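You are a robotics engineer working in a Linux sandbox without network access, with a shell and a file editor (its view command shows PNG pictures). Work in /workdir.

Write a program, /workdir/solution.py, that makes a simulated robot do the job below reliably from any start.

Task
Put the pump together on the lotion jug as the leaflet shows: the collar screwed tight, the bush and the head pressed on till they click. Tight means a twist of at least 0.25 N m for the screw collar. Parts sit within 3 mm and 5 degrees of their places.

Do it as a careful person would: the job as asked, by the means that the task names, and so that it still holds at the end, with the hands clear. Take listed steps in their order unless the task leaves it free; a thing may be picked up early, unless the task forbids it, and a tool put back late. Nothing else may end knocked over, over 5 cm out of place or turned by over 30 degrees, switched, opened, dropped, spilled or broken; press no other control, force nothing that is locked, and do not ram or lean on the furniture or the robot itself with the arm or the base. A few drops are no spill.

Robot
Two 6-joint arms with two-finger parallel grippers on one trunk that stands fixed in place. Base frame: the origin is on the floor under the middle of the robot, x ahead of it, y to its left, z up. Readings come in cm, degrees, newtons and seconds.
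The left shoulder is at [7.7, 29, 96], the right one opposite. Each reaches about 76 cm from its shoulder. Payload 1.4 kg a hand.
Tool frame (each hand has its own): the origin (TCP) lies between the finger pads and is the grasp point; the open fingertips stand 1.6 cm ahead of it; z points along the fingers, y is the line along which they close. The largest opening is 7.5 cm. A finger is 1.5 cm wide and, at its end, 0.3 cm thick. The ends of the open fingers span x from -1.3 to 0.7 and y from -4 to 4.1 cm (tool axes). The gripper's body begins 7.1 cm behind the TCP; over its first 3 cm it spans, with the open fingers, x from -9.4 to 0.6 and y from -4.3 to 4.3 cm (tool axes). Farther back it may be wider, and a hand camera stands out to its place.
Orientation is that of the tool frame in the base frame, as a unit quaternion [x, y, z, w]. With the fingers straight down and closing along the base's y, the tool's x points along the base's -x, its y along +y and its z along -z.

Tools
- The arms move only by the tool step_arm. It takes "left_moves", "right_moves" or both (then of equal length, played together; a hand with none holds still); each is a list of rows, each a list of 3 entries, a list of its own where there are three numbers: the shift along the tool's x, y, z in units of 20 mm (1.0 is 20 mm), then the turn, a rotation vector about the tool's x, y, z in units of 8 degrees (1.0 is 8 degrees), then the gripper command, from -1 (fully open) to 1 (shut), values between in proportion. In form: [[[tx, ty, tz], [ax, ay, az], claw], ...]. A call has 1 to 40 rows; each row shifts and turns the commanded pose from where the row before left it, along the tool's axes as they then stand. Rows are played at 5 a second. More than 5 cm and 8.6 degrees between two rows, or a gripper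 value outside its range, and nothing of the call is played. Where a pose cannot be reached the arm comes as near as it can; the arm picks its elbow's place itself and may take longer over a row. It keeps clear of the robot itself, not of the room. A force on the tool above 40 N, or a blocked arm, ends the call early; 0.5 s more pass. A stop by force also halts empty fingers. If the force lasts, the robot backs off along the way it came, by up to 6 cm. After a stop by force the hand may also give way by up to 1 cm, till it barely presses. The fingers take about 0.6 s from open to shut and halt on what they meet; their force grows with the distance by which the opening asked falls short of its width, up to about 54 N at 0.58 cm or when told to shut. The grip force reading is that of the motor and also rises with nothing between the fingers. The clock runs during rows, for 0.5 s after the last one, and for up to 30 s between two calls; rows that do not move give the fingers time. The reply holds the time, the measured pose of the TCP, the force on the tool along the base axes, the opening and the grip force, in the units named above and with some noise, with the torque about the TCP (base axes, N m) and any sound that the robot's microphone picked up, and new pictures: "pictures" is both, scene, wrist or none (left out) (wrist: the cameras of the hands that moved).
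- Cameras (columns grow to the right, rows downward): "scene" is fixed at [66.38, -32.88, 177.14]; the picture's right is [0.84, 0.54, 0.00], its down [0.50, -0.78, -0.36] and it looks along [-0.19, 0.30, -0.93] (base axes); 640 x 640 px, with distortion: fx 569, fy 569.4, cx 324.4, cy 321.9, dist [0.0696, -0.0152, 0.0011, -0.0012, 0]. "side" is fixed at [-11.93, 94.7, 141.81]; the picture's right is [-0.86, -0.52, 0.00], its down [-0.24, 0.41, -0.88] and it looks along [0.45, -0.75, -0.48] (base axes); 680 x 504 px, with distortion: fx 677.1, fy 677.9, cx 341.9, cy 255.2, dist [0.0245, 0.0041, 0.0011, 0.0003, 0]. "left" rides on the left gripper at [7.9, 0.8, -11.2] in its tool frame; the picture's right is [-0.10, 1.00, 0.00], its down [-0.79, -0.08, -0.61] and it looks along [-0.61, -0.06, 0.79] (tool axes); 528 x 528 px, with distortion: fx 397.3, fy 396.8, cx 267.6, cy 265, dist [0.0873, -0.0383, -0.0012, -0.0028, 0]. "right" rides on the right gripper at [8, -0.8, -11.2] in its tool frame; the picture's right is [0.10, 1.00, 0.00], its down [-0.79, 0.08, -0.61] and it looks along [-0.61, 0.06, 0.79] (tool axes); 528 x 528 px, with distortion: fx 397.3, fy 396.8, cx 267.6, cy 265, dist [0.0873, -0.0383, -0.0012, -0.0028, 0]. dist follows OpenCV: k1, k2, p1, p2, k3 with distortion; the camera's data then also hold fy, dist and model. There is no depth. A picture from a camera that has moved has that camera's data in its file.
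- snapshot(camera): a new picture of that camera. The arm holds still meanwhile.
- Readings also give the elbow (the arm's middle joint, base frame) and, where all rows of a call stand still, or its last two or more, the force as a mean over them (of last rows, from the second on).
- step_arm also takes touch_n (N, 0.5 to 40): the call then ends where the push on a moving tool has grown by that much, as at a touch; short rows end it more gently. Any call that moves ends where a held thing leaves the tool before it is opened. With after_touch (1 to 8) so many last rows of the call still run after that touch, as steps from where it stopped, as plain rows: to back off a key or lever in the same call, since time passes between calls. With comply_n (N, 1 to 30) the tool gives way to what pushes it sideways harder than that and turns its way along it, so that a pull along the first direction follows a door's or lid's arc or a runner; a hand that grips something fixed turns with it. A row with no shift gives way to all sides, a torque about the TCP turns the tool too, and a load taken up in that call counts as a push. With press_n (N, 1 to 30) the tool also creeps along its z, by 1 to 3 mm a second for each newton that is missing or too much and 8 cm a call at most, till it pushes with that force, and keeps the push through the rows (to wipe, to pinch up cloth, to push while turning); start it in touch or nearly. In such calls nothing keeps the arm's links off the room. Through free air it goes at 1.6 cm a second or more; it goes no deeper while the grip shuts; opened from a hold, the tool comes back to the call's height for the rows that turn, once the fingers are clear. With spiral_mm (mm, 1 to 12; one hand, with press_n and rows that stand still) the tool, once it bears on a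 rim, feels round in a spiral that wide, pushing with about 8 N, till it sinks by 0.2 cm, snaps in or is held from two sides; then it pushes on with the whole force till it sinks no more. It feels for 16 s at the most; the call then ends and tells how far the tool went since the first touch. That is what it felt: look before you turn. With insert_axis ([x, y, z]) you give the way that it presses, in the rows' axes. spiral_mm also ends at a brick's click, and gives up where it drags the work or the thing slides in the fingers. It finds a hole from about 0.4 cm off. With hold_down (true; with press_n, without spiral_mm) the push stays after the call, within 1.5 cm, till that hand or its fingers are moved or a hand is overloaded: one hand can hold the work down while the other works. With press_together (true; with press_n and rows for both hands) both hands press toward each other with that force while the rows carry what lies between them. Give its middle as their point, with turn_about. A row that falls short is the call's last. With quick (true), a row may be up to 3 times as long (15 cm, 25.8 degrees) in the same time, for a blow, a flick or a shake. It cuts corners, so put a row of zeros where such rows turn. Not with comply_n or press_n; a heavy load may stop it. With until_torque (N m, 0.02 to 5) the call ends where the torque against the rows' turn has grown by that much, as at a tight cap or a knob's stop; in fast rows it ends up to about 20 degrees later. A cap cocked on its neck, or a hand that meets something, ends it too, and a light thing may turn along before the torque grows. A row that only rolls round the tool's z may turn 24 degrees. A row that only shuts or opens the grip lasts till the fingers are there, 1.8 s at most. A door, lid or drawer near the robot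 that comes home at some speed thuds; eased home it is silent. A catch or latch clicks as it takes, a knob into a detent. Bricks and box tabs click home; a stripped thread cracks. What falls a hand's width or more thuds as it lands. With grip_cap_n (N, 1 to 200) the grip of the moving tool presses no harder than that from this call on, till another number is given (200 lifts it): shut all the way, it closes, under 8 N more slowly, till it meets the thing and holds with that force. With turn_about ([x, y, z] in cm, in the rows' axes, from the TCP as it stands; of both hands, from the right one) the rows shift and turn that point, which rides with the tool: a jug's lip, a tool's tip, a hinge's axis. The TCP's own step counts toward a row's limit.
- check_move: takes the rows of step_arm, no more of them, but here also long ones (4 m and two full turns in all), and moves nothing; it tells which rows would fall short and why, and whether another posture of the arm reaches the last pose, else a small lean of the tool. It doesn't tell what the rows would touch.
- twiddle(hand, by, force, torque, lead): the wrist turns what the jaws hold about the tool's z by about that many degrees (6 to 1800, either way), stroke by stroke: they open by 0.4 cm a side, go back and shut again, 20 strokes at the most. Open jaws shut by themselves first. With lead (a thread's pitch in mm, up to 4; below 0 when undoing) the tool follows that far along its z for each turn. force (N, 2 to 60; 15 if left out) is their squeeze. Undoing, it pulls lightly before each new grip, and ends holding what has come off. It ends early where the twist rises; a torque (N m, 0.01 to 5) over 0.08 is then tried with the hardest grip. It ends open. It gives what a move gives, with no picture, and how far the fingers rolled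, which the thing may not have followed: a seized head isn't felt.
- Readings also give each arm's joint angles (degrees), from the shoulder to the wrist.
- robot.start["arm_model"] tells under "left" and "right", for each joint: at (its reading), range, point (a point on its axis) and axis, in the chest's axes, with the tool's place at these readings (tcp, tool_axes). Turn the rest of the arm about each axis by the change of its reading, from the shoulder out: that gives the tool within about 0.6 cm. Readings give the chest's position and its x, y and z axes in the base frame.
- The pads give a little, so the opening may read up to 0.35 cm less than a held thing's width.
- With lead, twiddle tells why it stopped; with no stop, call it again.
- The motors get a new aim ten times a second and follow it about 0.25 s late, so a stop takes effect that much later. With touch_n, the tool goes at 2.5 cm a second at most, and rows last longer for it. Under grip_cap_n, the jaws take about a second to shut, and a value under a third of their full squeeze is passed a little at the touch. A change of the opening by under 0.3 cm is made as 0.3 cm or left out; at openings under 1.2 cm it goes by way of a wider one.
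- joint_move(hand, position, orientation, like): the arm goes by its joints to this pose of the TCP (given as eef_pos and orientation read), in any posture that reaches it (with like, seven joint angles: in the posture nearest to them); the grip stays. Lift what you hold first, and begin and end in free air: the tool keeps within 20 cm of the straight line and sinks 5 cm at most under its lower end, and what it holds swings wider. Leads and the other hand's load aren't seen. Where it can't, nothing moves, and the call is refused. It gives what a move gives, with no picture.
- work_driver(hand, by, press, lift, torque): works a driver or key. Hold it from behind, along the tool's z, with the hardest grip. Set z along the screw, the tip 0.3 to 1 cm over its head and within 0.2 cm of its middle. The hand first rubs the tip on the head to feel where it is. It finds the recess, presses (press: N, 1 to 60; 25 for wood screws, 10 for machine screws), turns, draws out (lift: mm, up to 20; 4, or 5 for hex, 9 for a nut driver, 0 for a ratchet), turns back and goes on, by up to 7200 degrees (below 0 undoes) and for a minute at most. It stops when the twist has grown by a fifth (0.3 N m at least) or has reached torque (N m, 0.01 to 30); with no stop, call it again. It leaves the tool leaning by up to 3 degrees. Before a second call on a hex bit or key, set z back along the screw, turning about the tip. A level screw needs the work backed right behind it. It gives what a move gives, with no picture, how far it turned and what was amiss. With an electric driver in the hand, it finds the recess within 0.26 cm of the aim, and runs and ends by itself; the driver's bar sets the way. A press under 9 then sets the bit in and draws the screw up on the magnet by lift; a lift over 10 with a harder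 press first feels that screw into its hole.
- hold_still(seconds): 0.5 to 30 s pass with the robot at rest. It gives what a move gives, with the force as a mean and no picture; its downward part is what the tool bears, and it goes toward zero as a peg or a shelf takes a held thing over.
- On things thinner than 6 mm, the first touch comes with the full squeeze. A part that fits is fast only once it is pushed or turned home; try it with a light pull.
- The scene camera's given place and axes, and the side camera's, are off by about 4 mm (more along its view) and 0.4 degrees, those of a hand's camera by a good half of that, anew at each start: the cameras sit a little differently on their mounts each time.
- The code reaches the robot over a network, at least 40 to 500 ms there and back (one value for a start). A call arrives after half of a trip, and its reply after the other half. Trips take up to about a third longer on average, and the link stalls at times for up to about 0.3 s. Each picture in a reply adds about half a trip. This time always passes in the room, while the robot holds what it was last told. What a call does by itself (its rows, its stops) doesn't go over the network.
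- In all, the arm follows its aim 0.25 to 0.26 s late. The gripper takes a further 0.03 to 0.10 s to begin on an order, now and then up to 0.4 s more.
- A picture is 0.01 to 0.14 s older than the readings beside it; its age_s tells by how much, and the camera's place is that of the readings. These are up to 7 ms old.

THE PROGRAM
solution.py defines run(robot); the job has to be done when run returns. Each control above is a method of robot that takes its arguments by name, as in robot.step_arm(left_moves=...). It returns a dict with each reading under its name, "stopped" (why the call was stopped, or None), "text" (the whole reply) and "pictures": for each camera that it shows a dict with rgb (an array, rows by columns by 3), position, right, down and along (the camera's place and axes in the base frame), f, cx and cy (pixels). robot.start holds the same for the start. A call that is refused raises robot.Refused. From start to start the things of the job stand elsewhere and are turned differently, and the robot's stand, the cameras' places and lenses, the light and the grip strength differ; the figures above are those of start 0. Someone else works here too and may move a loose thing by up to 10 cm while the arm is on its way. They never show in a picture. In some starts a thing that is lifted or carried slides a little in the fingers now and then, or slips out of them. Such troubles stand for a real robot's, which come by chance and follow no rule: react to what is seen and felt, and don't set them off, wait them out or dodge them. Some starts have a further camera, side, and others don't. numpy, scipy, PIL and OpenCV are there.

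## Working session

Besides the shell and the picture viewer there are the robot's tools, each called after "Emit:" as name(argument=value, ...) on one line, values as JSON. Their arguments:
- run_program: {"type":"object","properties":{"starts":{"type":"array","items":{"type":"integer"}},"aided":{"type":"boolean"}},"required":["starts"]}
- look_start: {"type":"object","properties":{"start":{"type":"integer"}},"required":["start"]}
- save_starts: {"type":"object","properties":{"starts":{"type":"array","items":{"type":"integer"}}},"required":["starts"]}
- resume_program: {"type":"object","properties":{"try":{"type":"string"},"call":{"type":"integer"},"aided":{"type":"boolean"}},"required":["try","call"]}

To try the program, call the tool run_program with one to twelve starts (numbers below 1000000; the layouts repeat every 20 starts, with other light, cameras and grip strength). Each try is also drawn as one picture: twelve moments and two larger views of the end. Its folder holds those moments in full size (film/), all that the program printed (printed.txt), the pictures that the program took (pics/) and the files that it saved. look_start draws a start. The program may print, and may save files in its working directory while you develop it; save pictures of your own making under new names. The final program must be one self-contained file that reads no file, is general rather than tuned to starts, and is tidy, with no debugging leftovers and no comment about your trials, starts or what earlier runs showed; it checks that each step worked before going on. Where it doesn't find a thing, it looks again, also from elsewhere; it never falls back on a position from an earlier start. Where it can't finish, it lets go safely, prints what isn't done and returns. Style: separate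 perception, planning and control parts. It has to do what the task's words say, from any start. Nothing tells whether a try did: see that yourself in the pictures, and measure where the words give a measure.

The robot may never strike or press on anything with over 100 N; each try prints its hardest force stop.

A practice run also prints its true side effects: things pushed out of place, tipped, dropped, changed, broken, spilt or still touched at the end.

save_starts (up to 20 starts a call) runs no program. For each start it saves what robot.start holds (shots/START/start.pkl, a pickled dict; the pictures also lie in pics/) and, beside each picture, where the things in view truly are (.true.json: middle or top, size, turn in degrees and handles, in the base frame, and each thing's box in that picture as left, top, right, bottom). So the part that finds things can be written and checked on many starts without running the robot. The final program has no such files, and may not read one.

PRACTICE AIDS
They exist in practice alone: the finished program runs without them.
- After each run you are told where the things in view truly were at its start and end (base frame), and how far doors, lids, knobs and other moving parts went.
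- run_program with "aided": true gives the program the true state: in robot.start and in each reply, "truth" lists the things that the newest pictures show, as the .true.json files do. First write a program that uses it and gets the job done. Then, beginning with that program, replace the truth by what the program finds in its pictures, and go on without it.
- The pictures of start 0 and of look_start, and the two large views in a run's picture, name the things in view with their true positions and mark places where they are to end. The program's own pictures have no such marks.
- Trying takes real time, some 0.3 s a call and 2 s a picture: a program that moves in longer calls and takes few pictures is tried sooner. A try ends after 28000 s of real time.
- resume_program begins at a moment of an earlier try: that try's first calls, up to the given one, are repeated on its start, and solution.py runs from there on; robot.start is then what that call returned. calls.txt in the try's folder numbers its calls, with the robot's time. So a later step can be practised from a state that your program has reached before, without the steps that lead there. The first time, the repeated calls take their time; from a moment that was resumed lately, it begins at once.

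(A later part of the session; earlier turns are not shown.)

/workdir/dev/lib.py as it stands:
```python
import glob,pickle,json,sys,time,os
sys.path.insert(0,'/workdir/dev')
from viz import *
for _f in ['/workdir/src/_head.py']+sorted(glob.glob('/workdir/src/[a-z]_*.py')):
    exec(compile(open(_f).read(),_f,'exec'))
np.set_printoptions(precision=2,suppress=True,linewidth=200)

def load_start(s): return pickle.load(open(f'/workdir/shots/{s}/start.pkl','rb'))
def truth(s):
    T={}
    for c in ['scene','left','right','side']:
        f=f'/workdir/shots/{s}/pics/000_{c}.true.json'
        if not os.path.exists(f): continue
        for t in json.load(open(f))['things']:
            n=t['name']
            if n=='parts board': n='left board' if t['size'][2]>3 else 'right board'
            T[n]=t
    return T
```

```bash
cd /workdir; cat src/t_task.py
```

```text
# ======================================================================================
# The job 2: taking, carrying and fitting parts
# ======================================================================================

def take(cell, name, transfer):
    """Brings the fingers round a loose part, looking on the way, shuts them on it and lifts it."""
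    scene, arm, planned = cell.scene, cell.arms[transfer.hand], cell.scene.pose(name)

    def grasp():
        return like(name, scene.pose(name), planned) @ inv(planned) @ transfer.take.tool

    def sighted(afresh):
        view, seen = observe(cell, arm.hand)
        support = view.supports.get(name, 0)
        if afresh and support < (0.55 if shiny(name) else 0.65) and find_part(view, name, beat=support + 0.08):
            seen[name] = True
        shift, turn = difference(name, scene.pose(name), planned)
        if seen[name] is False:
            scene.lose(name)
            raise Setback(f"the {name} is not where it was")
        if shift > 0.7 or turn > 8:
            raise Setback(f"the {name} does not lie as it seemed to")
        return bool(seen[name])

    cell.park(other(arm.hand))
    arm.go_to(backed(grasp(), APPROACH), transfer.take.opening)
    found = sighted(afresh=True)
    arm.glide(backed(grasp(), 1.8))
    if not sighted(afresh=not found) and not found:
        scene.lose(name)
        raise Setback(f"the {name} cannot be made out")
    arm.glide(grasp(), 0.2)
    sighted(afresh=False)
    if size(gap(arm.tool, grasp())[:3]) > 0.15:
        arm.glide(grasp(), 0.2)
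    log("grasp error", gap(arm.tool, grasp()) * [1, 1, 1, 57, 57, 57])  #dev
    arm.shut(PARTS[name].squeeze)
    log("opening", arm.opening, transfer.hold.width)  #dev
    if not (arm.opening > 0.15 if transfer.hold.makeshift else arm.grips(transfer.hold.width)):
        raise Setback(f"the fingers did not shut on the {name}")
    scene.sounds.clear()
    scene.belief.attach(name, arm.hand)
    if transfer.hold.makeshift:
        scene.belief.loosen(name, doubts(name, 0.3, 15))
    else:
        meant, aligned = inv(transfer.take.tool) @ planned, not (PARTS[name].wall or PARTS[name].form == "ball")
        scene.belief.loosen(name, doubts(name, 0.15, 3))
        scene.belief.constrain(arm.hand, name, lambda pose: (pose - meant)[1, 2:], (DEG if aligned else 9, 0.06))
    lift_clear(cell, arm, name)
    check_hold(cell, arm, name)


def lift_clear(cell, arm, name):
    """Lifts a held part off the table, or off the jug and all that is on it."""
    scene = cell.scene
    on_jug = size((scene.pose(name) - scene.pose("jug"))[:2, 3]) < 4
    rise = clear_height(scene, name) - height_over_seat(scene, name) if on_jug else TABLE + 3.3 - lowest(name, scene.pose(name))
    if rise > 0.3:
        arm.glide(lifted(arm.tool, rise))


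def check_hold(cell, arm, name, strict=True):
    """Sees how the part lies in the fingers now. Gives what the picture shows to be there."""
    scene = cell.scene
    scene.belief.loosen(name, scene.slack(name) / 100 + doubts(name, 0.02, 0.3))
    view, seen = observe(cell, arm.hand)
    if not seen[name]:
        scene.belief.loosen(name, 2 * scene.slack(name))
        seen[name] = view.measure(name)
    if not arm.holding() or strict and seen[name] is False:
        raise Setback(f"the {name} is not in the fingers as it was")
    return seen


def tool_for(scene, name, pose, near):
    """The pose of the tool, close to the one given, that brings the part that it holds to a pose."""
    held = scene.belief.poses[name]
    return like(name, pose, near @ held) @ inv(held)


def set_down(cell, name, transfer):
    """Lays a held part on the table."""
    scene, arm, pose = cell.scene, cell.arms[transfer.hand], transfer.target.pose
    cell.park(other(arm.hand))
    arm.go_to(tool_for(scene, name, lifted(pose, 3.0), transfer.leave.tool))
    check_hold(cell, arm, name, strict=False)
    arm.glide(tool_for(scene, name, lifted(pose, 1.0), arm.tool), 0.3)
    check_hold(cell, arm, name, strict=False)
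    arm.lower(tool_for(scene, name, lifted(pose, 0.05), arm.tool))
    arm.open(transfer.leave.opening)
    scene.belief.attach(name, None)
    scene.belief.loosen(name, doubts(name, 0.25, 4))
    arm.back_off()
    observe(cell, arm.hand)


def line_up(cell, arm, name, height):
    """Comes down to a height over the seat, again and again, until both cameras see the part on the axis."""
    scene, bias = cell.scene, np.zeros(3)
    for attempt in range(5):
        for extra, pace in ((1.0, 0.3), (0.0, 0.2)):
            arm.glide(frame(bias) @ tool_for(scene, name, lifted(seat_pose(scene, name), height + extra), arm.tool), pace)
        sights = check_hold(cell, arm, name), observe(cell, other(arm.hand))[1]
        if not any(seen[thing] for seen in sights for thing in ("jug", PARTS[name].onto)):
            raise Setback("the jug cannot be made out")
        off, turn = miss(scene, name), difference(name, scene.pose(name), seat_pose(scene, name))[1]
        log("miss", off, "turn", turn, "height", height_over_seat(scene, name) - height)  #dev
        if size(off) < PARTS[name].play * (1 + 0.25 * attempt) and turn < 2 + 0.5 * attempt:
            return
        bias += 0.5 * np.clip(off, -0.2, 0.2) * (attempt > 0)
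    raise Setback(f"the {name} does not line up")


def bring_down(cell, arm, name, height):
    """Lowers a part that is lined up. Where it lands on the rim, it is tried again a little to this side or that."""
    scene, part, start = cell.scene, PARTS[name], arm.tool
    outward, probe = spin(heading(start[:3, 3] - arm.model.chain.base)), max(height, part.safe - 0.7)

    def at(level, shift):
        return frame(apply(outward, [*shift, 0])) @ tool_for(scene, name, lifted(seat_pose(scene, name), level), start)

    for attempt, shift in enumerate(((-0.03, 0), (-0.2, 0), (-0.05, 0.2), (-0.05, -0.2), (0.16, 0))):
        if attempt:
            arm.glide(at(part.meets + 1.0, shift), 0.3)
        arm.lower(at(probe, shift))
        log("down", attempt, miss(scene, name), height_over_seat(scene, name), "probe", probe)  #dev
        if height_over_seat(scene, name) < part.safe:
            if probe > height + 0.1:
                arm.lower(at(height, shift))
            break
    scene.jolt()
    check_hold(cell, arm, name)
    log("down at", height_over_seat(scene, name), "for", height)  #dev
    if height_over_seat(scene, name) > part.safe + 0.1:
        raise Setback(f"the {name} met something on its way down")


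def put_on(cell, name, transfer):
    """Carries a held part over the jug, lines it up, lowers it and lets go."""
    scene, arm, part, leave = cell.scene, cell.arms[transfer.hand], PARTS[name], transfer.leave
    last = max(part.meets + 0.35, leave.height)
    high, low = (tool_for(scene, name, lifted(seat_pose(scene, name), height), leave.tool)
                 for height in (max(clear_height(scene, name), last + 1.5), leave.height))
    take_stations(cell, arm.hand, [high, low, backed(low, APPROACH)], mouth(scene, name))
    scene.belief.loosen(name, scene.slack(name) / 12)
    check_hold(cell, arm, name)
    observe(cell, other(arm.hand))
    line_up(cell, arm, name, last)
    if last > leave.height:
        bring_down(cell, arm, name, max(leave.height, part.waits - 0.15))
    if leave.height < part.waits:
        arm.shut(FIRMEST)
        arm.press_till_click(scene.pose(name)[:3, 3], height_over_seat(scene, name))
    let_go(cell, arm, name, leave.opening)


def let_go(cell, arm, name, opening):
    """Opens the fingers over the jug, draws them back, and sees where the part has come to rest."""
    scene = cell.scene
    height = height_over_seat(scene, name)
    arm.open(opening)
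    scene.lose(name)
    scene.jolt()
    arm.back_off()
    views = [observe(cell, hand)[0] for hand in HANDS]
    if not see_on_jug(scene, views, name, height, yaws=[0]):
        if "snap" in scene.sounds or PARTS[name].sunk and "thud" not in scene.sounds:
            enter_seated(scene, name)


def check_rest(scene, name):
    """Sees to it that a part on the jug rests as it should; if not, it counts as loose again."""
    part, height = PARTS[name], height_over_seat(scene, name)
    turn = difference(name, scene.pose(name), seat_pose(scene, name))[1]
    log("rests", name, "height", height, "miss", miss(scene, name), "turn", turn)  #dev
    if part.form != "ball" and (height > part.waits + 0.45 or size(miss(scene, name)) > 0.45
                                or turn > (3.8 if part.form == "keyed" else 8)):
        scene.belief.attach(name, None)
        raise Setback(f"the {name} does not sit right")


def press_home(cell, name):
    """Presses a part down with the fingertips until it clicks."""
    scene, spot, opening = cell.scene, np.array([0.6, 0, FINGERTIP]), PARTS[name].pressed_at

    def top():
        return apply(scene.pose(name), [0, 0, SHAPES[name].corners[:, 2].max()])

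    def over(height):
        return frame(top() + height * UP, turn) @ frame(-spot)

    wide = opening and opening + 1.2
    hand, turn = plan_reach(scene, name, top(), spot, wide)
    arm = cell.arms[hand]
    take_stations(cell, hand, [backed(over(0.4), APPROACH), over(0)], top(), wide)
    for back, pace in ((1.2, 0.5), (0.0, 0.2)):
        observe(cell, hand)
        arm.glide(backed(over(0.4), back), pace)
    for each in HANDS:
        observe(cell, each)
    log("press error", gap(arm.tool, over(0.4))[:3])  #dev
    if size(gap(arm.tool, over(0.4))[:2]) > 0.12:
        arm.glide(over(0.3), 0.2)
    arm.open(opening)
    start = arm.tool
    arm.press_till_click(top(), apply(start, spot)[2] - top()[2] + PARTS[name].waits)
    arm.glide(lifted(start, 0.5), 0.3)
    arm.open(wide)
    scene.jolt()
    scene.belief.loosen(name, doubts(name, (0, 0, PARTS[name].waits), 1.5))
    arm.back_off()
    for each in HANDS:
        observe(cell, each)
    log("pressed", scene.sounds, height_over_seat(scene, name))  #dev
    if scene.clicks_due:
        raise Setback(f"the {name} has not clicked")


def screw_tight(cell, name):
    """Screws the collar down stroke by stroke, and then pulls it tight."""
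    scene, spot, stroke, width = cell.scene, np.array([0, 0, 0.6]), 80 * DEG, PARTS[name].grips[0][1]

    def middle():
        return scene.pose(name)[:3, 3]

    def grip():
        return frame(middle() + 0.3 * UP, turn) @ frame(-spot)

    def arc(angle, drop=0.0):
        shares = np.linspace(0, 1, int(abs(angle) / (3 * DEG)) + 2)[1:]
        return [lifted(frame(middle()) @ spin(angle * share) @ frame(-middle()) @ arm.tool, -drop * share) for share in shares]

    hand, turn = plan_reach(scene, name, middle() - 0.4 * UP, spot, width + 1.6, stroke)
    arm, jams = cell.arms[hand], 0
    swept = [frame(middle()) @ spin(-stroke * share) @ frame(-middle()) @ grip() for share in (0, 0.5, 1)]
    take_stations(cell, hand, [backed(grip(), APPROACH), *swept], middle(), width + 1.6)
    observe(cell, hand)
    for _ in range(20):
        arm.glide(grip(), 0.3)
        for each in HANDS:
            observe(cell, each)
        height = height_over_seat(scene, name)
        if size(gap(arm.tool, grip())[:3]) > 0.15:
            arm.glide(grip(), 0.2)
        arm.shut(FIRMEST)
        if not arm.grips(width):
            raise Setback(f"the fingers did not shut on the {name}")
        stopped = arm.trace(arc(-stroke, 0.16), until_torque=0.3)["stopped"]
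        log("stroke", height, bool(stopped), "tilt", tilt(scene.pose(name)) / DEG)  #dev
        tight = stopped and height < 0.3 and any(arm.twist(arc(-degrees * DEG)) > TIGHT for degrees in np.arange(1.5, 8, 0.75))
        if stopped and height >= 0.3:
            jams += 1
            arm.trace(arc(turn_onto(UP, arm.tool[:3, 1], turn[:, 1]) + 20 * DEG * (jams > 1)), until_torque=0.6)
        arm.open(width + 1.6)
        scene.jolt()
        scene.belief.loosen(name, doubts(name, 0.08, 0.5))
        if tight or jams > 3:
            break
        arm.follow(arm.waypoints(arc(turn_onto(UP, arm.tool[:3, 1], turn[:, 1]))))
    arm.back_off(APPROACH + 1)
    if not tight:
        raise Setback(f"the {name} does not come tight")


# ======================================================================================
# The job 3: the steps in their order, and what to do when one fails
# ======================================================================================

TIGHT = 0.48        # N m as read, which includes the wrist's friction


def recover(cell):
    """After a setback: notes what has left the fingers, and draws the hands back from what they were at."""
    scene = cell.scene
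    for arm in cell.arms.values():
        with suppress(Setback):
            arm.rest()
            name = scene.held_by(arm.hand)
            if name and arm.holding() and "snap" not in scene.sounds:
                lift_clear(cell, arm, name)
                continue
            if name:
                scene.lose(name)
            if arm.claw == 1.0:
                arm.open(min(arm.opening + 1.2, WIDEST))
            if Room(scene, arm.hand).clearance(arm.tool, arm.opening) < 2.0 or name:
                arm.back_off()


def finish(cell, name):
    """Makes fast a part that rests on the jug. One that has clicked is never pulled off again."""
    if "snap" not in cell.scene.sounds:
        check_rest(cell.scene, name)
    if PARTS[name].pressed_at is not None and cell.scene.clicks_due:
        press_home(cell, name)
    elif name == "collar":
        screw_tight(cell, name)


def move_part(cell, name, transfer):
    """Carries out the next piece of a transfer, and remembers where it went wrong if it does."""
    loose = cell.scene.is_loose(name)
    try:
        (take if loose else put_on if isinstance(transfer.target, OnJug) else set_down)(cell, name, transfer)
    except Setback:
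        cell.scene.mishaps.append((transfer.hand, (transfer.take if loose else transfer.leave).tool))
        raise


def fit_part(cell, name):
    """Takes a part from wherever it is to its place, one step at a time."""
    scene, patience = cell.scene, 3
    scene.mishaps.clear()
    scene.sounds.clear()
    scene.clicks_due += PARTS[name].pressed_at is not None
    for _ in range(30):
        try:
            if not scene.knows(name):
                search(cell, name)
            elif name in scene.assembly():
                return finish(cell, name)
            else:
                transfer = plan_move(scene, name, direct=scene.is_loose(name) or patience > 0 or PARTS[name].form == "ball")
                log(name, describe(transfer))  #dev
                if transfer.hand is None:
                    raise Impasse(f"there is no way to handle the {name} as it lies")
                patience = 3 * (not transfer.hold.makeshift) if scene.is_loose(name) else patience - 1
                move_part(cell, name, transfer)
        except Setback as setback:
            print(f"{name}: {setback}")
            log("SETBACK", name, setback)  #dev
            recover(cell)
    raise Impasse(f"the {name} would not go into place")


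def stand_down(cell):
    """Lays down what is held, and takes both hands away."""
    recover(cell)
    for hand, arm in cell.arms.items():
        with suppress(Setback):
            if name := cell.scene.held_by(hand):
                transfer = plan_move(cell.scene, name, direct=False)
                if transfer.hand:
                    set_down(cell, name, transfer)
    for hand in HANDS:
        with suppress(Setback):
            cell.park(hand)


def run(robot):
    cell, left_to_do = Cell(robot), list(PARTS)
    try:
        survey(cell)
        for name in PARTS:
            fit_part(cell, name)
            left_to_do.remove(name)
    except (Setback, Impasse) as trouble:
        print(f"Giving up: {trouble}.")
    stand_down(cell)
    print("Not fitted: " + ", ".join(left_to_do) if left_to_do else "The pump is together.")
```

```bash
cd /workdir; cat src/b_parts.py; cat dev/t9.py; cat dev/ckl.py
```

```text
# ======================================================================================
# Geometry: the pump's parts, the things around them, and the hand
# ======================================================================================

TABLE = 74.0
BOARD_THICKNESS = 0.8
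NECK_HEIGHT = 12.6


def tube(inner, outer, height, x=0.0, y=0.0):
    return Lathe([(inner, 0), (outer, 0), (outer, height), (inner, height)], frame([x, y, 0]))


def rounded_square(half, corner, z):
    t = np.linspace(0, np.pi / 2, 7)
    arc = half - corner + corner * np.column_stack([np.cos(t), np.sin(t)])
    return [(sx * x, sy * y, z) for x, y in arc for sx in (1, -1) for sy in (1, -1)]


def board(*fixtures):
    return Shape([box((-12.75, 12.75), (-12.75, 12.75), (-BOARD_THICKNESS, 0)), *fixtures], 0.2, 1.0)


BOARDS = ("left board", "right board")
FURNITURE = {
    "holder": Shape([box((-7.48, 7.48), (-7.48, 7.48), (0, 3))], 0.2, 1.0),
    "left board": board(tube(0.53, 1.05, 3.4, 6, -6), tube(1.4, 1.88, 0.47, 6, 5), tube(0, 0.79, 1.1, -4, 8),
                        tube(0.39, 0.7, 0.6, -8, 1), box((-9.2, -4.8), (-8.56, -8.04), (0, 0.8)),
                        box((-9.2, -4.8), (-5.96, -5.44), (0, 0.8))),
    "right board": board(tube(0, 0.84, 1.1, 7, -5.5), tube(0.32, 0.64, 0.6, -8, -0.5)),
    "leaflet": Shape([Hull([(x, y, z) for x, z in ((-9.65, 0), (9.65, 0), (3.8, 26.5)) for y in (-21, 21)])], 0.4, 3.0),
    "jug": Shape([Lathe([(1.73, -2.5), (2.13, -2.5), (2.13, -2.29), (2.6, -2.29), (2.6, -1.93), (2.13, -1.93),
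                         (2.13, 0), (1.73, 0)]),
                  Hull(rounded_square(5.18, 2.25, -11.5) + rounded_square(5.18, 2.25, -4.0)
                       + rounded_square(5.06, 2.25, -3.1) + rounded_square(2.8, 2.7, -2.4))], 0.12, 0.6),
}


# Ranges of tint: the logarithms of red over green, of blue over green, and of brightness.
PAINTS = {
    "red": ((0.3, 1.3), (-0.28, 0.05), (-1.6, 0.3)),
    "orange": ((0.2, 1.0), (-1.5, -0.3), (-1.8, 0.4)),
    "blue": ((-0.9, -0.08), (0.22, 1.1), (-1.5, 0.2)),
    "teal": ((-1.3, -0.3), (-0.16, 0.12), (-2.0, 0.2)),
    "white": ((-0.03, 0.08), (-0.09, 0.04), (-0.5, 1.0)),
    "grey": ((-0.035, 0.06), (-0.06, 0.04), (-1.1, 0.25)),
    "steel": ((-0.045, 0.1), (-0.12, 0.03), (-1.2, 0.8)),
    "black": ((-0.05, 0.08), (-0.07, 0.05), (-3.0, -0.65)),
}
TABLE_COLOUR, BOARD_COLOUR = np.array([0.86, 1.0, 0.91]), np.array([0.61, 0.68, 0.73])
UPRIGHT, UPSIDE_DOWN, LYING = (0, 0, -1), (0, 0, 1), (1, 0, 0)


@dataclass(frozen=True)
class Part:
    """A part in its own frame: z is up once it is fitted, and x is its front, if it has one."""
    shape: Shape
    paint: str
    rests: tuple                # the directions that can point down while it lies loose
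    onto: str                   # the thing that centres it
    seat: float                 # height of its origin above the jug's rim, once fitted
    meets: float                # height above its seat at which it meets what is fitted already
    let_go: tuple               # heights above its seat at which the fingers may let go, the best first
    grips: tuple                # (height, width) where the pads may take it, the best first
    safe: float = None          # height above its seat from which it can only slide home, where it has to be lowered
    form: str = "round"         # "round", "ball", or "keyed" where its front has to face the label
    reversible: bool = False    # either end may be up
    squeeze: float = 30.0       # N
    waits: float = 0.0          # height above its seat at which it rests until it is pressed or screwed home
    wall: float = 0.0           # where it is to be taken by its wall: how far that is from its axis
    play: float = 0.09          # how far off the axis it may come down
    pressed_at: float = None    # where it is to be pressed home: the opening between the fingertips that press
    flange: tuple = ()          # (height, radius down to which the fingertips may reach, thickness)
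    sunk: bool = False          # it is out of sight once fitted
    sway: float = 180.0         # how far round from its front or back the fingers may come, in degrees


PARTS = {
    "gasket": Part(
        Shape([Lathe([(1.69, -0.15), (2.2, -0.15), (2.2, 0.15), (1.69, 0.15)])], 0.08, 0.2),
        paint="red", rests=(UPRIGHT,),
        onto="jug", seat=0.15, meets=0.0, let_go=(0.4, 0.55, 0.7), grips=((0.0, 0.6),), reversible=True, squeeze=12.0, wall=1.9, play=0.13),
    "barrel": Part(
        Shape([Lathe([(0, -6.05), (0.39, -6.05), (0.5, -5.94), (0.5, -2.12), (1.6, -1.14), (1.6, 4.75), (2.2, 4.75),
                      (2.2, 5.05), (1.6, 5.05), (1.6, 6.05), (1.45, 6.05), (1.35, 5.95), (1.35, -0.9), (0, -2.0)])]),
        paint="white", rests=((1, 0, -0.1), UPRIGHT, UPSIDE_DOWN),
        onto="jug", seat=-4.45, meets=6.05, safe=5.6, let_go=(2.8, 3.4, 4.0, 4.6), grips=((3.2, 3.2), (2.2, 3.2), (0.5, 3.2), (-4.0, 1.0)),
        flange=(4.9, 1.77, 0.3), play=0.12),
    "steel ball": Part(
        Shape([sphere(0.7)], 0.06, 0.15),
        paint="steel", rests=(UPRIGHT,),
        onto="barrel", seat=-5.4, meets=7.0, let_go=(7.9, 8.2), grips=((0.0, 1.4),), form="ball", squeeze=12.0, sunk=True, play=0.2),
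    "spring": Part(
        Shape([Coil(1.16, 4.34, 0.16, 9, 0.75)]),
        paint="steel", rests=(UPRIGHT, LYING),
        onto="barrel", seat=-3.2, meets=7.05, safe=6.3, let_go=(4.8, 5.3, 5.8), grips=((1.2, 2.5),), reversible=True, squeeze=12.0, sunk=True, play=0.11),
    "piston": Part(
        Shape([Lathe([(0, -3.5), (1.1, -3.5), (1.3, -3.3), (1.3, -2.37), (1.19, -2.25), (0.9, -2.25), (0.9, 3.5),
                      (0.65, 3.5), (0.65, 1.5), (0, 1.5)])]),
        paint="grey", rests=(UPRIGHT, (1, 0, 0.07), UPSIDE_DOWN),
        onto="barrel", seat=2.5, meets=2.6, safe=1.8, let_go=(0.2, 0.7), grips=((1.6, 1.8), (0.4, 1.8))),
    "bush": Part(
        Shape([Lathe([(0.95, -0.9), (1.22, -0.9), (1.3, -0.82), (1.3, -0.07), (1.59, -0.07), (1.59, 0.82),
                      (1.51, 0.9), (0.95, 0.9)])], 0.08, 0.2),
        paint="teal", rests=(UPRIGHT, UPSIDE_DOWN, (1, 0, -0.39), LYING),
        onto="piston", seat=1.67, meets=5.2, safe=4.3, let_go=(0.7, 1.2, 2.0), grips=((0.42, 3.2),), waits=0.17, pressed_at=2.15),
    "collar": Part(
        Shape([Lathe([(2.3, -1.15), (2.7, -1.15), (2.7, 1.03), (2.58, 1.15), (1.65, 1.15), (1.65, 0.9), (2.3, 0.9)])]),
        paint="black", rests=(UPRIGHT, UPSIDE_DOWN, LYING),
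        onto="barrel", seat=-0.25, meets=2.0, safe=1.5, let_go=(1.0,), grips=((0.1, 5.4),), waits=0.95, play=0.11),
    "blue ball": Part(
        Shape([sphere(0.6)], 0.06, 0.15),
        paint="blue", rests=(UPRIGHT,),
        onto="piston", seat=5.2, meets=0.8, let_go=(1.4, 1.55, 1.7), grips=((0.0, 1.2),), form="ball", squeeze=12.0, play=0.13),
    "clip": Part(
        Shape([Lathe([(0.955, -0.98), (1.28, -0.98), (1.28, 0.98), (0.955, 0.98)], slot=0.8),
               box((-2.37, -1.1), (-0.125, 0.125), (-0.98, 0.98))], 0.08, 0.2),
        paint="orange", rests=(UPRIGHT, (-0.49, 0.87, 0), (1, 0, 0)),
        onto="piston", seat=3.55, meets=3.45, safe=2.5, let_go=(0.15, 0.6), grips=((0.2, 2.56),), form="keyed", reversible=True, sway=31.0),
    "head": Part(
        Shape([Lathe([(0.93, -1.4), (1.25, -1.4), (1.25, 0.3), (1.88, 0.3), (1.88, 1.19), (1.2, 1.37), (0, 1.45),
                      (0, 0.1), (0.93, 0.1)]),
               rod(0.42, (1.5, 0, 0.81), (4.56, 0, 0.68)), rod(0.42, (4.46, 0, 0.78), (5.2, 0, -0.29))]),
        paint="black", rests=(UPRIGHT, (0.07, 0, 1), (0.23, 0.91, -0.35), (0.23, -0.91, -0.35)),
        onto="piston", seat=6.12, meets=1.3, safe=1.1, let_go=(0.0,), grips=((0.75, 3.76), (-0.65, 2.5)), form="keyed", waits=0.6, pressed_at=0.0),
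}
SHAPES = {**FURNITURE, **{name: part.shape for name, part in PARTS.items()}}
PAINTED = {"leaflet": "white", **{name: part.paint for name, part in PARTS.items()}}


def finger(side):
    """One finger in the tool's frame, with its pad in the plane y = 0."""
    tip = [(0.67, 0, 1.46), (0.67, 0.27, 1.46), (-0.41, 0, 1.46), (-0.41, 0.27, 1.46), (-1.55, 0.01, 0.3)]
    middle = [(0.67, 0.03, -1), (0.57, 0.77, -1), (-2.5, 0.03, -1), (-1.9, 0.6, -1)]
    root = [(0.67, 0.33, -6.1), (0.7, 2.32, -5.1), (0.7, 2.32, -6.1), (-6.8, 0.33, -6.1), (-4.5, 2.2, -6.1)]
    return Shape([Hull(np.array(points) * [1, side, 1]) for points in (tip + middle, middle + root)], 0.1, 0.35)


SIDES = (1, -1)
FINGERS = [finger(side) for side in SIDES]
PALM = Shape([box((-9.5, 0.75), (-5.6, 5.6), (-10.0, -6.6)), box((-9.5, -3.5), (-5.6, 5.6), (-6.7, -4.8)),
              rod(3.6, (-4.4, 0, -10), (-4.4, 0, -23))], 1.0, 1.5)
CAMERA_BODY = Shape([box((-1.6, 1.6), (-1.6, 1.6), (-3.4, -0.1))], 1.0, 1.0)
LIMB = Shape([rod(4.2, (0, 0, -2), (0, 0, 28))], 2.0, 3.0)
WIDEST, FINGERTIP = 7.5, 1.46
exec(open('/workdir/dev/ckl.py').read())
cell=ckpt('028_start8',613);sc=cell.scene;name='head';pose=sc.pose(name);print(pose)
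H=holds(name);print(len(H))
def hd(h):
    T=h.tool;return 'w%.1f close %.0f zdir %s'%(h.width,heading(T[:3,1])/DEG,T[:3,2].round(2))
import collections
print(collections.Counter((h.width,round(heading(h.tool[:3,1])/DEG)%180) for h in H))
for hand in HANDS:
    src=OnTable(sc,hand,name,pose,H);res=[]
    for p in spare_places(sc,name):
        if tilt(p)<0.1:
            tg=OnTable(sc,hand,name,p,H);r=rough_costs(src,tg).min()
            if r<20:
                t=plan_transfer(hand,src,tg,30);res.append((round(t.cost,1),round(r,1),describe(t),t.hand and (hd(t.hold),round(t.take.cost,1),round(t.leave.cost,1))))
    print(hand,sorted(res,key=lambda r:r[0])[:4])
print('from the best side poses')
for hand in HANDS:
  ups=[OnTable(sc,hand,name,p,H) for p in spare_places(sc,name) if tilt(p)<0.1];res=[]
  for p in spare_places(sc,name):
    if 1<tilt(p)<1.4 and p[2,1]*pose[2,1]>0:
        src=OnTable(sc,hand,name,p,H);tg=min(ups,key=lambda tg:rough_costs(src,tg).min());r=rough_costs(src,tg).min()
        if r<20:
            t=plan_transfer(hand,src,tg,30);res.append((round(t.cost,1),round(r,1),p[:2,3].round(),round(heading(p[:3,0])/DEG),describe(t),t.hand and (hd(t.hold),round(t.take.cost,1),round(t.leave.cost,1))))
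  for r in sorted(res,key=lambda r:r[0])[:4]: print(hand,r)
exec(open('/workdir/dev/lib.py').read());exec(open('/workdir/dev/hooks.py').read())
class Fake:
    Refused=Exception;start={}
def ckpt(run,call):
    os.makedirs('/tmp/w',exist_ok=True);os.chdir('/tmp/w');return restore(Fake(),f'/workdir/runs/{run}/ck/{call}.pkl')
def moves(run):
    f=open(f'/workdir/runs/{run}/moves.pkl','rb');o={}
    while True:
        try: m=pickle.load(f);o[m[0]]=m
        except EOFError: return o
def picture(run,call,cell=None):
    return cv2.imread(f'/workdir/runs/{run}/v/{call}.jpg')[:,:,::-1]
```

```bash
cd /workdir; cat src/p_control.py src/s_looking.py
```

```text
# ======================================================================================
# Control: moving an arm and working its gripper
# ======================================================================================

PARKS = ((28, 45, 100), (12, 58, 104))      # places for the left hand; the right hand's are opposite
FIRMEST = 54.0                              # N of grip


class Setback(Exception):
    """A move or a check has failed, and the step has to be taken up afresh."""


class Impasse(Exception):
    """The job cannot go on."""


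class Arm:
    """One arm. Its rows lead each joint by as much as friction holds that joint back."""

    DEAD_BAND = np.array([0.16, 0.25, 0.22, 0.45, 0.42, 0.56]) * DEG
    STIFFNESS = np.array([270, 270, 310, 12.7, 12.7, 9.0])      # N m per radian

    def __init__(self, robot, scene, hand):
        self.robot, self.scene, self.hand, self.model = robot, scene, hand, scene.arms[hand]
        self.aim, self.claw, self.gripped = self.model.q, -1.0, 0.0

    @property
    def tool(self):
        return self.scene.pose(self.hand)

    @property
    def opening(self):
        return self.scene.openings[self.hand]

    def still(self, count):
        return [[[0.0] * 3, [0.0] * 3, self.claw]] * count

    def play(self, rows, **options):
        for first in range(0, len(rows), 40):
            try:
                reply = self.robot.step_arm(**{self.hand + "_moves": rows[first:first + 40]}, pictures="none", **options)
            except self.robot.Refused as refusal:
                raise Setback(f"a move was refused: {refusal}") from refusal
            self.scene.note(reply)
            if "hand out of reach" in reply["text"]:
                self.aim = self.model.q
                raise Setback("the arm has fallen short of a pose")
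            if reply["stopped"]:
                break
        if reply["stopped"]:
            self.aim = self.model.q
        return reply

    def rows_to(self, aim):
        """Rows that take the aim of the joints straight to a new one."""
        chain, rows = self.model.chain, []
        whole = gap(chain.pose(self.aim), chain.pose(aim))
        for following in np.linspace(self.aim, aim, int(max(size(whole[:3]) / 3.5, size(whole[3:]) / (7 * DEG))) + 2)[1:]:
            change, self.aim = inv(chain.pose(self.aim)) @ chain.pose(following), following
            rows.append([(change[:3, 3] / 2).tolist(), (rot_vector(change) / (8 * DEG)).tolist(), self.claw])
        return rows

    def rows(self, waypoints):
        """Rows that take the joints through the waypoints."""
        chain, q, rows = self.model.chain, self.model.q, []
        lead = self.aim - q
        for waypoint in waypoints:
            step = np.abs(chain.jacobian(q) * (waypoint - q))
            whole = gap(chain.pose(q), chain.pose(waypoint))
            count = max(np.linalg.norm(whole[:3]) / 2.5, np.linalg.norm(whole[3:]) / (5 * DEG), step[3:].max() / (4 * DEG))
            for following in np.linspace(q, waypoint, int(count) + 2)[1:]:
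                pull = np.minimum(1, np.abs(following - q) / (0.25 * self.DEAD_BAND))
                lead = lead + pull * (np.sign(following - q) * self.DEAD_BAND - lead)
                rows += self.rows_to(following + lead)
                q = following
        return rows

    def waypoints(self, poses):
        q, room = self.model.solve(np.array([self.tool, *poses]))
        if room[1:].min() < min(room[0], 0) - 2 * DEG:
            raise Setback("a pose is out of reach")
        return q[1:] - q[0] + self.model.q

    def line(self, goal, pace):
        """Poses along a straight line to the goal, a pace apart."""
        step = gap(self.tool, goal)
        count = int(max(np.linalg.norm(step[:3]), 15 * np.linalg.norm(step[3:])) / pace) + 1
        return [nudge(self.tool, step * (k + 1) / count) for k in range(count)]

    def trace(self, poses, **options):
        """Moves through the poses, where meeting something is to be expected."""
        return self.play(self.rows(self.waypoints(poses)) + self.still(2), **options)

    def follow(self, waypoints):
        reply = self.play(self.rows(waypoints) + self.still(2))
        if reply["stopped"]:
            raise Setback(reply["stopped"])
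        miss = waypoints[-1] - self.model.q
        self.aim = self.model.q + np.clip(self.aim - self.model.q - 0.3 * miss, -1.4 * self.DEAD_BAND, 1.4 * self.DEAD_BAND)

    def glide(self, goal, pace=0.5):
        self.follow(self.waypoints(self.line(goal, pace)))

    def back_off(self, distance=APPROACH):
        """Draws the hand back along its fingers, as far as the arm can."""
        poses = np.array([self.tool, *self.line(backed(self.tool, distance), 0.5)])
        room = self.model.solve(poses)[1]
        poses = poses[np.cumsum(room < min(room[0], 0) - DEG) == 0]
        self.follow(self.waypoints(poses))

    def lower(self, goal):
        """Goes slowly down toward the goal. Tells whether a touch has stopped it."""
        return bool(self.trace(self.line(goal, 0.2), touch_n=10)["stopped"])

    def withdraw(self):
        """Backs off until the empty fingers, open or shut, are clear of everything."""
        room = Room(self.scene, self.hand)
        for _ in range(0 if self.scene.held_by(self.hand) else 3):
            if min(room.clearance(self.tool, width) for width in (0, self.opening)) < 1.5:
                self.back_off(3.0)

    def press_till_click(self, point, travel):
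        """Goes down by the travel and presses on a point, harder each time, and then takes the push off.

        Each joint is aimed as far past its place as the push bends it, so that the push is straight down.
        """
        self.trace(self.line(lifted(self.tool, -travel), 0.2))
        home, (_, points, axes) = self.aim, self.model.chain.links(self.model.q)
        give = np.sum(np.cross(point - points, -UP) * axes, 1) / 100 / self.STIFFNESS
        for force in range(6, 35, 4):
            if not self.scene.clicks_due or self.play(self.rows_to(home + force * give) + self.still(2))["stopped"]:
                break
        self.play(self.rows_to(home) + self.still(2))

    def twist(self, poses):
        """Strives for the poses from where the tool is. Gives the torque about the upright that resists."""
        torque = self.trace(poses)[self.hand + "_ft_torque"][2]
        log("twist", torque)  #dev
        return torque

    def rest(self):
        self.play(self.still(3))

    def travel(self, goal):
        """Goes to these joint angles by a free route."""
        if np.abs(goal - self.model.q).max() > 1.5 * DEG:
            self.withdraw()
            self.follow(plan_route(self.scene, self.hand, goal))

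    def go_to(self, tool, opening=None):
        q, room = self.model.solve(tool)
        if room < -2 * DEG:
            raise Setback("a pose is out of reach")
        if opening is not None:
            self.withdraw()
            self.open(opening)
        self.travel(q)

    def open(self, opening=WIDEST):
        self.claw = float(np.clip(1 - 2 * opening / WIDEST, -1, 1))
        self.play(self.still(3))

    def shut(self, squeeze):
        self.claw = 1.0
        self.play(self.still(6), grip_cap_n=squeeze)
        self.gripped = self.opening

    def grips(self, width):
        return max(width - 0.5, 0.4 * width) < self.opening < width + 0.3

    def holding(self):
        return self.opening > max(self.gripped - 0.6, 0.45 * self.gripped)


class Cell:
    """The robot with its arms and cameras, and the scene as it knows it."""

    def __init__(self, robot):
        self.robot, self.scene = robot, Scene(robot.start)
        self.arms = {hand: Arm(robot, self.scene, hand) for hand in HANDS}

    def look(self, source):
        return View(self.scene, source, self.robot.snapshot(camera=source)["pictures"][source])

    def park(self, hand, spot=PARKS[0]):
        arm = self.arms[hand]
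        spot = np.multiply(spot, [1, SIDES[HANDS.index(hand)], 1])
        if size(arm.tool[:3, 3] - spot) > 3:
            arm.go_to(frame(spot) @ pointing(0.45 * heading(spot - arm.model.chain.base), 10 * DEG))
# ======================================================================================
# The job 1: looking
# ======================================================================================

def observe(cell, hand):
    """Brings the scene up to date from a hand's camera. Gives the view, and what it found to be there or gone."""
    scene, view = cell.scene, cell.look(hand)
    if hand not in scene.registered and not view.register():
        raise Setback(f"the {hand} camera does not make out the workplace")
    scene.registered.add(hand)
    seen = view.study(scene.things())
    furniture = [seen[name] for name in FURNITURE]
    if False in furniture:
        jug = scene.pose("jug")
        find_workplace(cell.look("scene"))
        if size(gap(jug, scene.pose("jug"))[:3]) > 1.0:
            raise Setback("the jug has been moved")
        if furniture.count(False) > max(1, furniture.count(True)):
            scene.belief.distrust(hand)
            scene.registered.remove(hand)
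            raise Setback(f"the {hand} camera has lost its bearings")
    for name, there in seen.items():
        if there is False and scene.is_loose(name) and find_part(view, name):
            seen[name] = True
    return view, seen


def look_at(cell, hand, point, distance, lean=10, swing=0):
    """Takes a hand's camera to where it sees the point, and enters the missing parts that it shows."""
    cell.park(other(hand))
    goal = plan_view(cell.scene, hand, point, distance, lean, swing)
    if goal is None:
        return None
    cell.arms[hand].travel(goal)
    view = observe(cell, hand)[0]
    for name in PARTS:
        if not cell.scene.knows(name):
            find_part(view, name)
    return view


def overviews(cell):
    """Views of the whole table: from the fixed cameras with the arms here or there, then from the hands."""
    for spot in PARKS:
        for hand in HANDS:
            cell.park(hand, spot)
        for source in cell.scene.fixed_cameras:
            yield cell.look(source)
    for hand, side in zip(HANDS, SIDES):
        cell.arms[hand].go_to(frame([34, 16 * side, 112]) @ pointing(-20 * side * DEG, 0))
        yield cell.look(hand)
        cell.park(hand)


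def survey(cell):
    """Finds the furniture, ties both hands' cameras to it, and looks over the boards."""
    scene = cell.scene
    for hand in HANDS:
        for spot in PARKS:
            cell.park(hand, spot)
            if cell.look(hand).calibrate():
                break
    if not any(find_workplace(view) for view in overviews(cell)):
        raise Setback("the jug, its holder, the leaflet and the boards were not all found")
    for hand, name in zip(HANDS, BOARDS):
        jug, middle = apply(scene.pose("jug"), [0, 0, -2]), scene.pose(name)[:3, 3]
        for point, distance, lean in ((jug, 26, 15), (middle + [8, 0, 0], 30, 10), (middle - [7, 0, 0], 30, 0)):
            with suppress(Setback):
                look_at(cell, hand, point, distance, lean)
    for name in PARTS:
        if not scene.knows(name):
            search_table(cell, name)


def places_to_search(cell, name):
    """Where a part was last seen, where the fixed cameras show its colour, and then all the table."""
    scene = cell.scene
    if name in scene.last_seen:
        yield np.r_[scene.last_seen[name][:2], TABLE + 1]
    for hand in HANDS:
        cell.park(hand)
    for source in scene.fixed_cameras:
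        yield from likely_spots(cell.look(source), name)[:4]
    grid = table_grid((scene.front_edge() + 8, 82), (-56, 57), 16, 1.0).reshape(-1, 3)
    yield from sorted(grid, key=lambda point: (point[1] < 0, point[0], point[1]))


def nearer_hand(scene, point):
    return HANDS[int(point[1] < scene.pose("jug")[1, 3] * 0.5)]


def search_table(cell, name, swing=0):
    for point in places_to_search(cell, name):
        with suppress(Setback):
            look_at(cell, nearer_hand(cell.scene, point), point, 27, swing=swing)
        if cell.scene.knows(name):
            return True
    return False


def search(cell, name):
    """Finds a part whose place is not known: on the jug if it was last seen there, else on the table."""
    scene, neck = cell.scene, cell.scene.pose("jug")[:3, 3]
    off_axis = size((scene.last_seen[name] - neck)[:2]) if name in scene.last_seen else np.inf
    for hand in HANDS if off_axis < 3 else ():
        view = look_at(cell, hand, neck + 2 * UP, 18, 20)
        if view and see_on_jug(scene, [view], name, clear_height(scene, name)):
            return
    for swing in (0, 50, -50):
        if search_table(cell, name, swing):
            return
        if PARTS[name].sunk and off_axis < 1.2:
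            return enter_seated(scene, name)
    raise Impasse(f"the {name} is nowhere to be seen")


def see_on_jug(scene, views, name, highest, yaws=range(0, 360, 20)):
    """Looks for a part on the jug's axis, up to a height over its seat. One that has sunk out of sight is not found."""
    part, seat = PARTS[name], seat_pose(scene, name)
    if part.form == "ball":
        if not part.sunk and any(shows_at(view, name, mouth(scene, name)) for view in views):
            enter_seated(scene, name)
        return scene.knows(name)
    seats = [seat @ spin(yaw * DEG) for yaw in yaws] if part.form == "keyed" else [seat]
    heights = {0.0, *np.arange(part.waits, highest + 0.5, 0.5)}
    if find_on_jug(views, name, [lifted(pose, height) for pose in seats for height in heights]) and part.sunk:
        if apply(scene.pose(name), part.shape.corners)[:, 2].max() < mouth(scene, name)[2] + 1.0:
            enter_seated(scene, name)
    return scene.knows(name)


def enter_seated(scene, name):
    scene.belief.put(name, inv(scene.pose("jug")) @ seat_pose(scene, name), doubts(name, 0.1, 2, rolled=True), "jug")


def take_stations(cell, hand, tools, point, opening=None):
    """Brings a hand to the first of the poses, and the other to where it sees the point, clear of all of them."""
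    scene, arm = cell.scene, cell.arms[hand]
    cell.park(other(hand))
    arm.go_to(tools[0], opening)
    busy = np.vstack([bulk(scene, hand, q, arm.opening + 1) for q in arm.model.solve(np.array(tools))[0]])
    goal = plan_view(scene, other(hand), point, 17, other_bulk=busy)
    if goal is not None:
        cell.arms[other(hand)].travel(goal)
```

```bash
cd /workdir; cat src/f_scene.py | sed -n 1,140p; grep -n "def resting_poses" -A22 src/*.py; cat dev/t6.py; grep -n "def describe" -A12 dev/hooks.py
```

```text
# ======================================================================================
# Perception 3: the scene, kept up to date from readings and pictures
# ======================================================================================

FARTHEST = 48.0     # how far away a hand's camera can still make out a part


def lens(hand):
    return hand + " camera"


def tilt(pose):
    return angle_between(pose[:3, 2], UP)


def table_grid(xs, ys, spacing, height=0.0):
    return np.stack(np.meshgrid(np.arange(*xs, spacing), np.arange(*ys, spacing), TABLE + height, indexing="ij"), -1)[:, :, 0]


def shiny(name):
    return PAINTED.get(name) == "steel"


def doubts(name, shift, turn_degrees, rolled=False):
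    """A covariance in a thing's own axes, without the turns that do not show. The spring's roll does show."""
    form = PARTS[name].form if name in PARTS else "keyed"
    degrees = np.broadcast_to(turn_degrees, 3) * ([form != "ball"] * 2 + [form == "keyed" or name == "spring"])
    return spread(shift, [*degrees[:2], 100 if rolled and name == "spring" else degrees[2]])


def shown(name, covariance):
    mask = np.sign(doubts(name, 1, 1))
    return mask @ covariance @ mask


def level_doubts(name, pose, shift, turn_degrees):
    """Like doubts, for a thing that slides and turns on a level surface."""
    covariance = restated(spread((shift, shift, 0.02), (0.2, 0.2, turn_degrees)), inv(pose))
    return shown(name, covariance) + doubts(name, 0, 0, rolled=True)


class Scene:
    """Where everything is, as far as it has been seen."""

    def __init__(self, start):
        self.belief, self.openings, self.mounts, self.whites = Belief(), {}, {}, {}
        self.registered, self.last_seen, self.mishaps = set(), {}, []
        self.sounds, self.clicks_due = [], 0
        self.fixed_cameras = [source for source in ("scene", "side") if source in start["pictures"]]
        chest = frame(start["chest position"], Rotation.from_matrix(np.array(start["chest axes"]).T).as_matrix())
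        for hand in HANDS:
            reading = tool_pose(start, hand)
            self.belief.add_arm(hand, ArmErrors(Chain(start["arm_model"][hand], chest), reading))
            self.mounts[hand] = inv(reading) @ Picture(start["pictures"][hand]).told_pose
            self.belief.put(lens(hand), self.mounts[hand], spread(0.22, 0.25), hand)
            self.openings[hand] = start[hand + "_grip_width"]
        for source in self.fixed_cameras:
            self.belief.put(lens(source), Picture(start["pictures"][source]).told_pose, spread((0.5, 0.5, 0.9), 0.5))
        self.arms = self.belief.arms

    def note(self, reply):
        for hand in HANDS:
            before = self.arms[hand].q
            self.arms[hand].read(tool_pose(reply, hand))
            self.belief.arm_moved(hand, np.maximum(np.abs(self.arms[hand].q - before) - 0.08 * DEG, 0))
            self.openings[hand] = reply[hand + "_grip_width"]
        for sound in filter(None, (reply.get("heard") or "").split(", ")):
            self.sounds.append(sound)
            self.clicks_due = max(self.clicks_due + (sound == "pop") - (sound == "snap"), 0)

    def lose(self, name):
        self.last_seen[name] = self.pose(name)[:3, 3]
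        self.belief.forget(name)

    def jolt(self):
        """Allows for the jug and the parts on it having been touched."""
        self.belief.loosen("jug", spread((0.05, 0.05, 0), (0, 0, 0.6)))
        for name in self.assembly()[1:]:
            self.belief.loosen(name, doubts(name, 0.04, 0.6))

    def pose(self, name):
        return self.belief.pose(name)

    def knows(self, name):
        return name in self.belief.poses

    def things(self, without=()):
        return [name for name in SHAPES if self.knows(name) and name not in without]

    def held_by(self, hand):
        return next((name for name in PARTS if self.belief.parents.get(name) == hand), None)

    def assembly(self):
        return ["jug"] + [name for name in PARTS if self.belief.parents.get(name) == "jug"]

    def is_loose(self, name):
        return name in PARTS and self.knows(name) and self.belief.parents[name] is None

    def slack(self, name):
        """How far a thing may have shifted unnoticed, as a covariance in its own axes."""
        parent = self.belief.parents[name]
        if parent in HANDS:
            held, spins = self.belief.poses[name], doubts(name, 0, (0, 0, 5), rolled=True)
            lever = carry(np.zeros(3), held[:3, 3])
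            between_pads = lever @ spread((0.4, 0.05, 0.4), (1.2, 7, 1.2)) @ lever.T
            return shown(name, restated(between_pads, inv(held))) + spins
        if parent is None and name != "holder":
            return level_doubts(name, self.pose(name), *((0.4, 7) if name in PARTS else (0.15 if name == "jug" else 0.4, 1.5)))
        return None

    def hand_solids(self, hand, tool=None, opening=None):
        """Fingers, palm and camera, as they are or as they would be."""
        tool, opening = (self.pose(hand), self.openings[hand]) if tool is None else (tool, opening)
        fingers = [(shape, tool @ frame([0, side * opening / 2, 0])) for shape, side in zip(FINGERS, SIDES)]
        return fingers + [(PALM, tool), (CAMERA_BODY, tool @ self.mounts[hand])]

    def arm_solids(self, hand):
        joints = self.arms[hand].chain.links(self.arms[hand].q)[1]
        limbs = [(LIMB, frame(a, rot_between(UP, b - a))) for a, b in zip(joints[1:3], joints[2:4])]
        return self.hand_solids(hand) + limbs

    def solids(self, without=()):
        return [(SHAPES[name], self.pose(name)) for name in self.things(without)]

    def lies_level(self, name, pose):
        """Whether a part at this pose is clear of all edges and things that could prop it up."""
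        points = apply(pose, SHAPES[name].corners)
        points = (points[:, None] + 0.4 * np.array([(1, 0, 0), (-1, 0, 0), (0, 1, 0), (0, -1, 0)])).reshape(-1, 3)
        floors = self.support(points)
        points[:, 2] = floors + 0.3
        return np.ptp(floors) == 0 and all(shape.distance(apply(inv(place), points)).min() > 0.1
                                           for shape, place in self.solids([name]))

    def front_edge(self):
        """The x before which no table is to be expected."""
        return min(self.pose(name)[0, 3] for name in BOARDS) - 17.0

    def support(self, points, fixtures=False):
        """The height of the table or board under each point, or of the board's fixtures too."""
        heights = np.full(np.shape(points)[:-1], TABLE)
src/g_finder.py:69:def resting_poses(name):
src/g_finder.py-70-    """The ways in which a part can lie on a level surface, with its middle over the origin."""
src/g_finder.py-71-    part = PARTS[name]
src/g_finder.py-72-    for down in part.rests:
src/g_finder.py-73-        pose = frame(R=rot_between(down, -UP)) @ frame(-part.shape.centre)
src/g_finder.py-74-        pose[2, 3] -= apply(pose, part.shape.corners)[:, 2].min()
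src/g_finder.py-75-        alike = part.form == "ball" or part.form == "round" and down in (UPRIGHT, UPSIDE_DOWN)
src/g_finder.py-76-        for yaw in np.linspace(0, 2 * np.pi, 1 if alike else 12 + int(3 * part.shape.radius), endpoint=False):
src/g_finder.py-77-            yield spin(yaw) @ pose
src/g_finder.py-78-
src/g_finder.py-79-
src/g_finder.py-80-def guesses_at(view, name, spot):
src/g_finder.py-81-    """Resting poses near a spot, each with how well it suits the picture's colours and lines."""
src/g_finder.py-82-    shape, picture, back, eye = SHAPES[name], view.picture, inv(view.pose), view.pose[:3, 3]
src/g_finder.py-83-    reach, floor = 0.5 * shape.radius + 0.2, float(view.scene.support(spot))
src/g_finder.py-84-    shifts = np.array([(x, y, 0) for x, y in product(np.linspace(-reach, reach, 11), repeat=2)])
src/g_finder.py-85-    moves = (shifts @ back[:3, :3].T)[:, None]
src/g_finder.py-86-    blur = 2 if reach / 5 * picture.focal[0] / size(spot - eye) < 3 else 4
src/g_finder.py-87-    for rest in resting_poses(name):
src/g_finder.py-88-        middle = eye + (spot - eye) * (floor + apply(rest, shape.centre)[2] - eye[2]) / (spot[2] - eye[2])
src/g_finder.py-89-        pose = frame([*middle[:2], floor]) @ rest
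src/g_finder.py-90-        inside, around = (view.likeness(name, picture.project(points[::len(points) // 50 + 1] + moves)).mean(1)
src/g_finder.py-91-                          for points in silhouette(shape, back @ pose))
exec(open('/workdir/dev/lib.py').read());exec(open('/workdir/dev/hooks.py').read())
def truth_scene(s):
    sc=Scene(load_start(s));T={short(t) if 'board' not in n else n:t for n,t in truth(s).items()}
    if 'jug' not in T:
        st=load_start(s);find_workplace(View(sc,'scene',st['pictures']['scene']))
    for n,t in T.items():
        if n: sc.belief.put(n,true_pose(n,t),spread(.1,1))
    return sc
if __name__=='__main__':
  for s in map(int,sys.argv[1].split(',')):
    sc=truth_scene(s)
    if not all(map(sc.knows,('jug',*BOARDS))): print(s,'no furniture');continue
    o=[]
    for n in PARTS:
        t0=time.time();t=plan_move(sc,n)
        if t.hand and isinstance(t.target,OnTable):
            sc.belief.put(n,t.target.pose,spread(.1,1));t2=plan_move(sc,n);o.append('%s RELAY %s to %s tilt %.0f then %s (%.0fs)'%(n,describe(t),t.target.pose[:2,3].round(),tilt(t.target.pose)/DEG,describe(t2),time.time()-t0))
        elif t.cost>3.5: o.append('%s %s (%.0fs)'%(n,describe(t),time.time()-t0))
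        sc.belief.put(n,inv(sc.pose('jug'))@lifted(seat_pose(sc,n),PARTS[n].waits),spread(.1,1),'jug')
        j=sc.pose(n)[:3,3]
        f=lambda r:'NONE' if r[0] is None else '%s%.0f'%(r[0][0],np.arccos(-r[1][2,2])/DEG)
        if n=='bush': o.append('press '+f(plan_reach(sc,n,j+[0,0,.9],(.6,0,1.46),2.3)))
        if n=='collar': o.append('screw '+f(plan_reach(sc,n,j+[0,0,-.6],(0,0,.6),7,80*DEG)))
        sc.belief.put(n,inv(sc.pose('jug'))@seat_pose(sc,n),spread(.1,1),'jug')
    print(s,' | '.join(o),flush=True)
8:def describe(t):
9-    if t.hand is None: return 'NONE'
10-    f=lambda T:'-' if T is None else '%.0f/%.0f'%(heading(np.cross(T[:3,1],UP))/DEG,np.arccos(-T[2,2])/DEG)
11-    return '%s %s %.1f %s>%s h%.1f w%.1f'%(type(t.target).__name__,t.hand[0],t.cost,f(t.take.tool),f(t.leave.tool),t.leave.height,t.hold.width)
12-def note_truth(r):
13-    t=r.get('truth')
14-    if t is None: return
15-    for x in (t['things'] if isinstance(t,dict) else t):
16-        n=short(x)
17-        if n: Dev.truth[n]=dict(x,call=Dev.calls)
18-class Proxy:
19-    def __init__(s,robot): s.r=robot;s.start=robot.start;s.Refused=robot.Refused;s.f=open('replies.txt','w');note_truth(robot.start)
20-    def __getattr__(s,k):
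```

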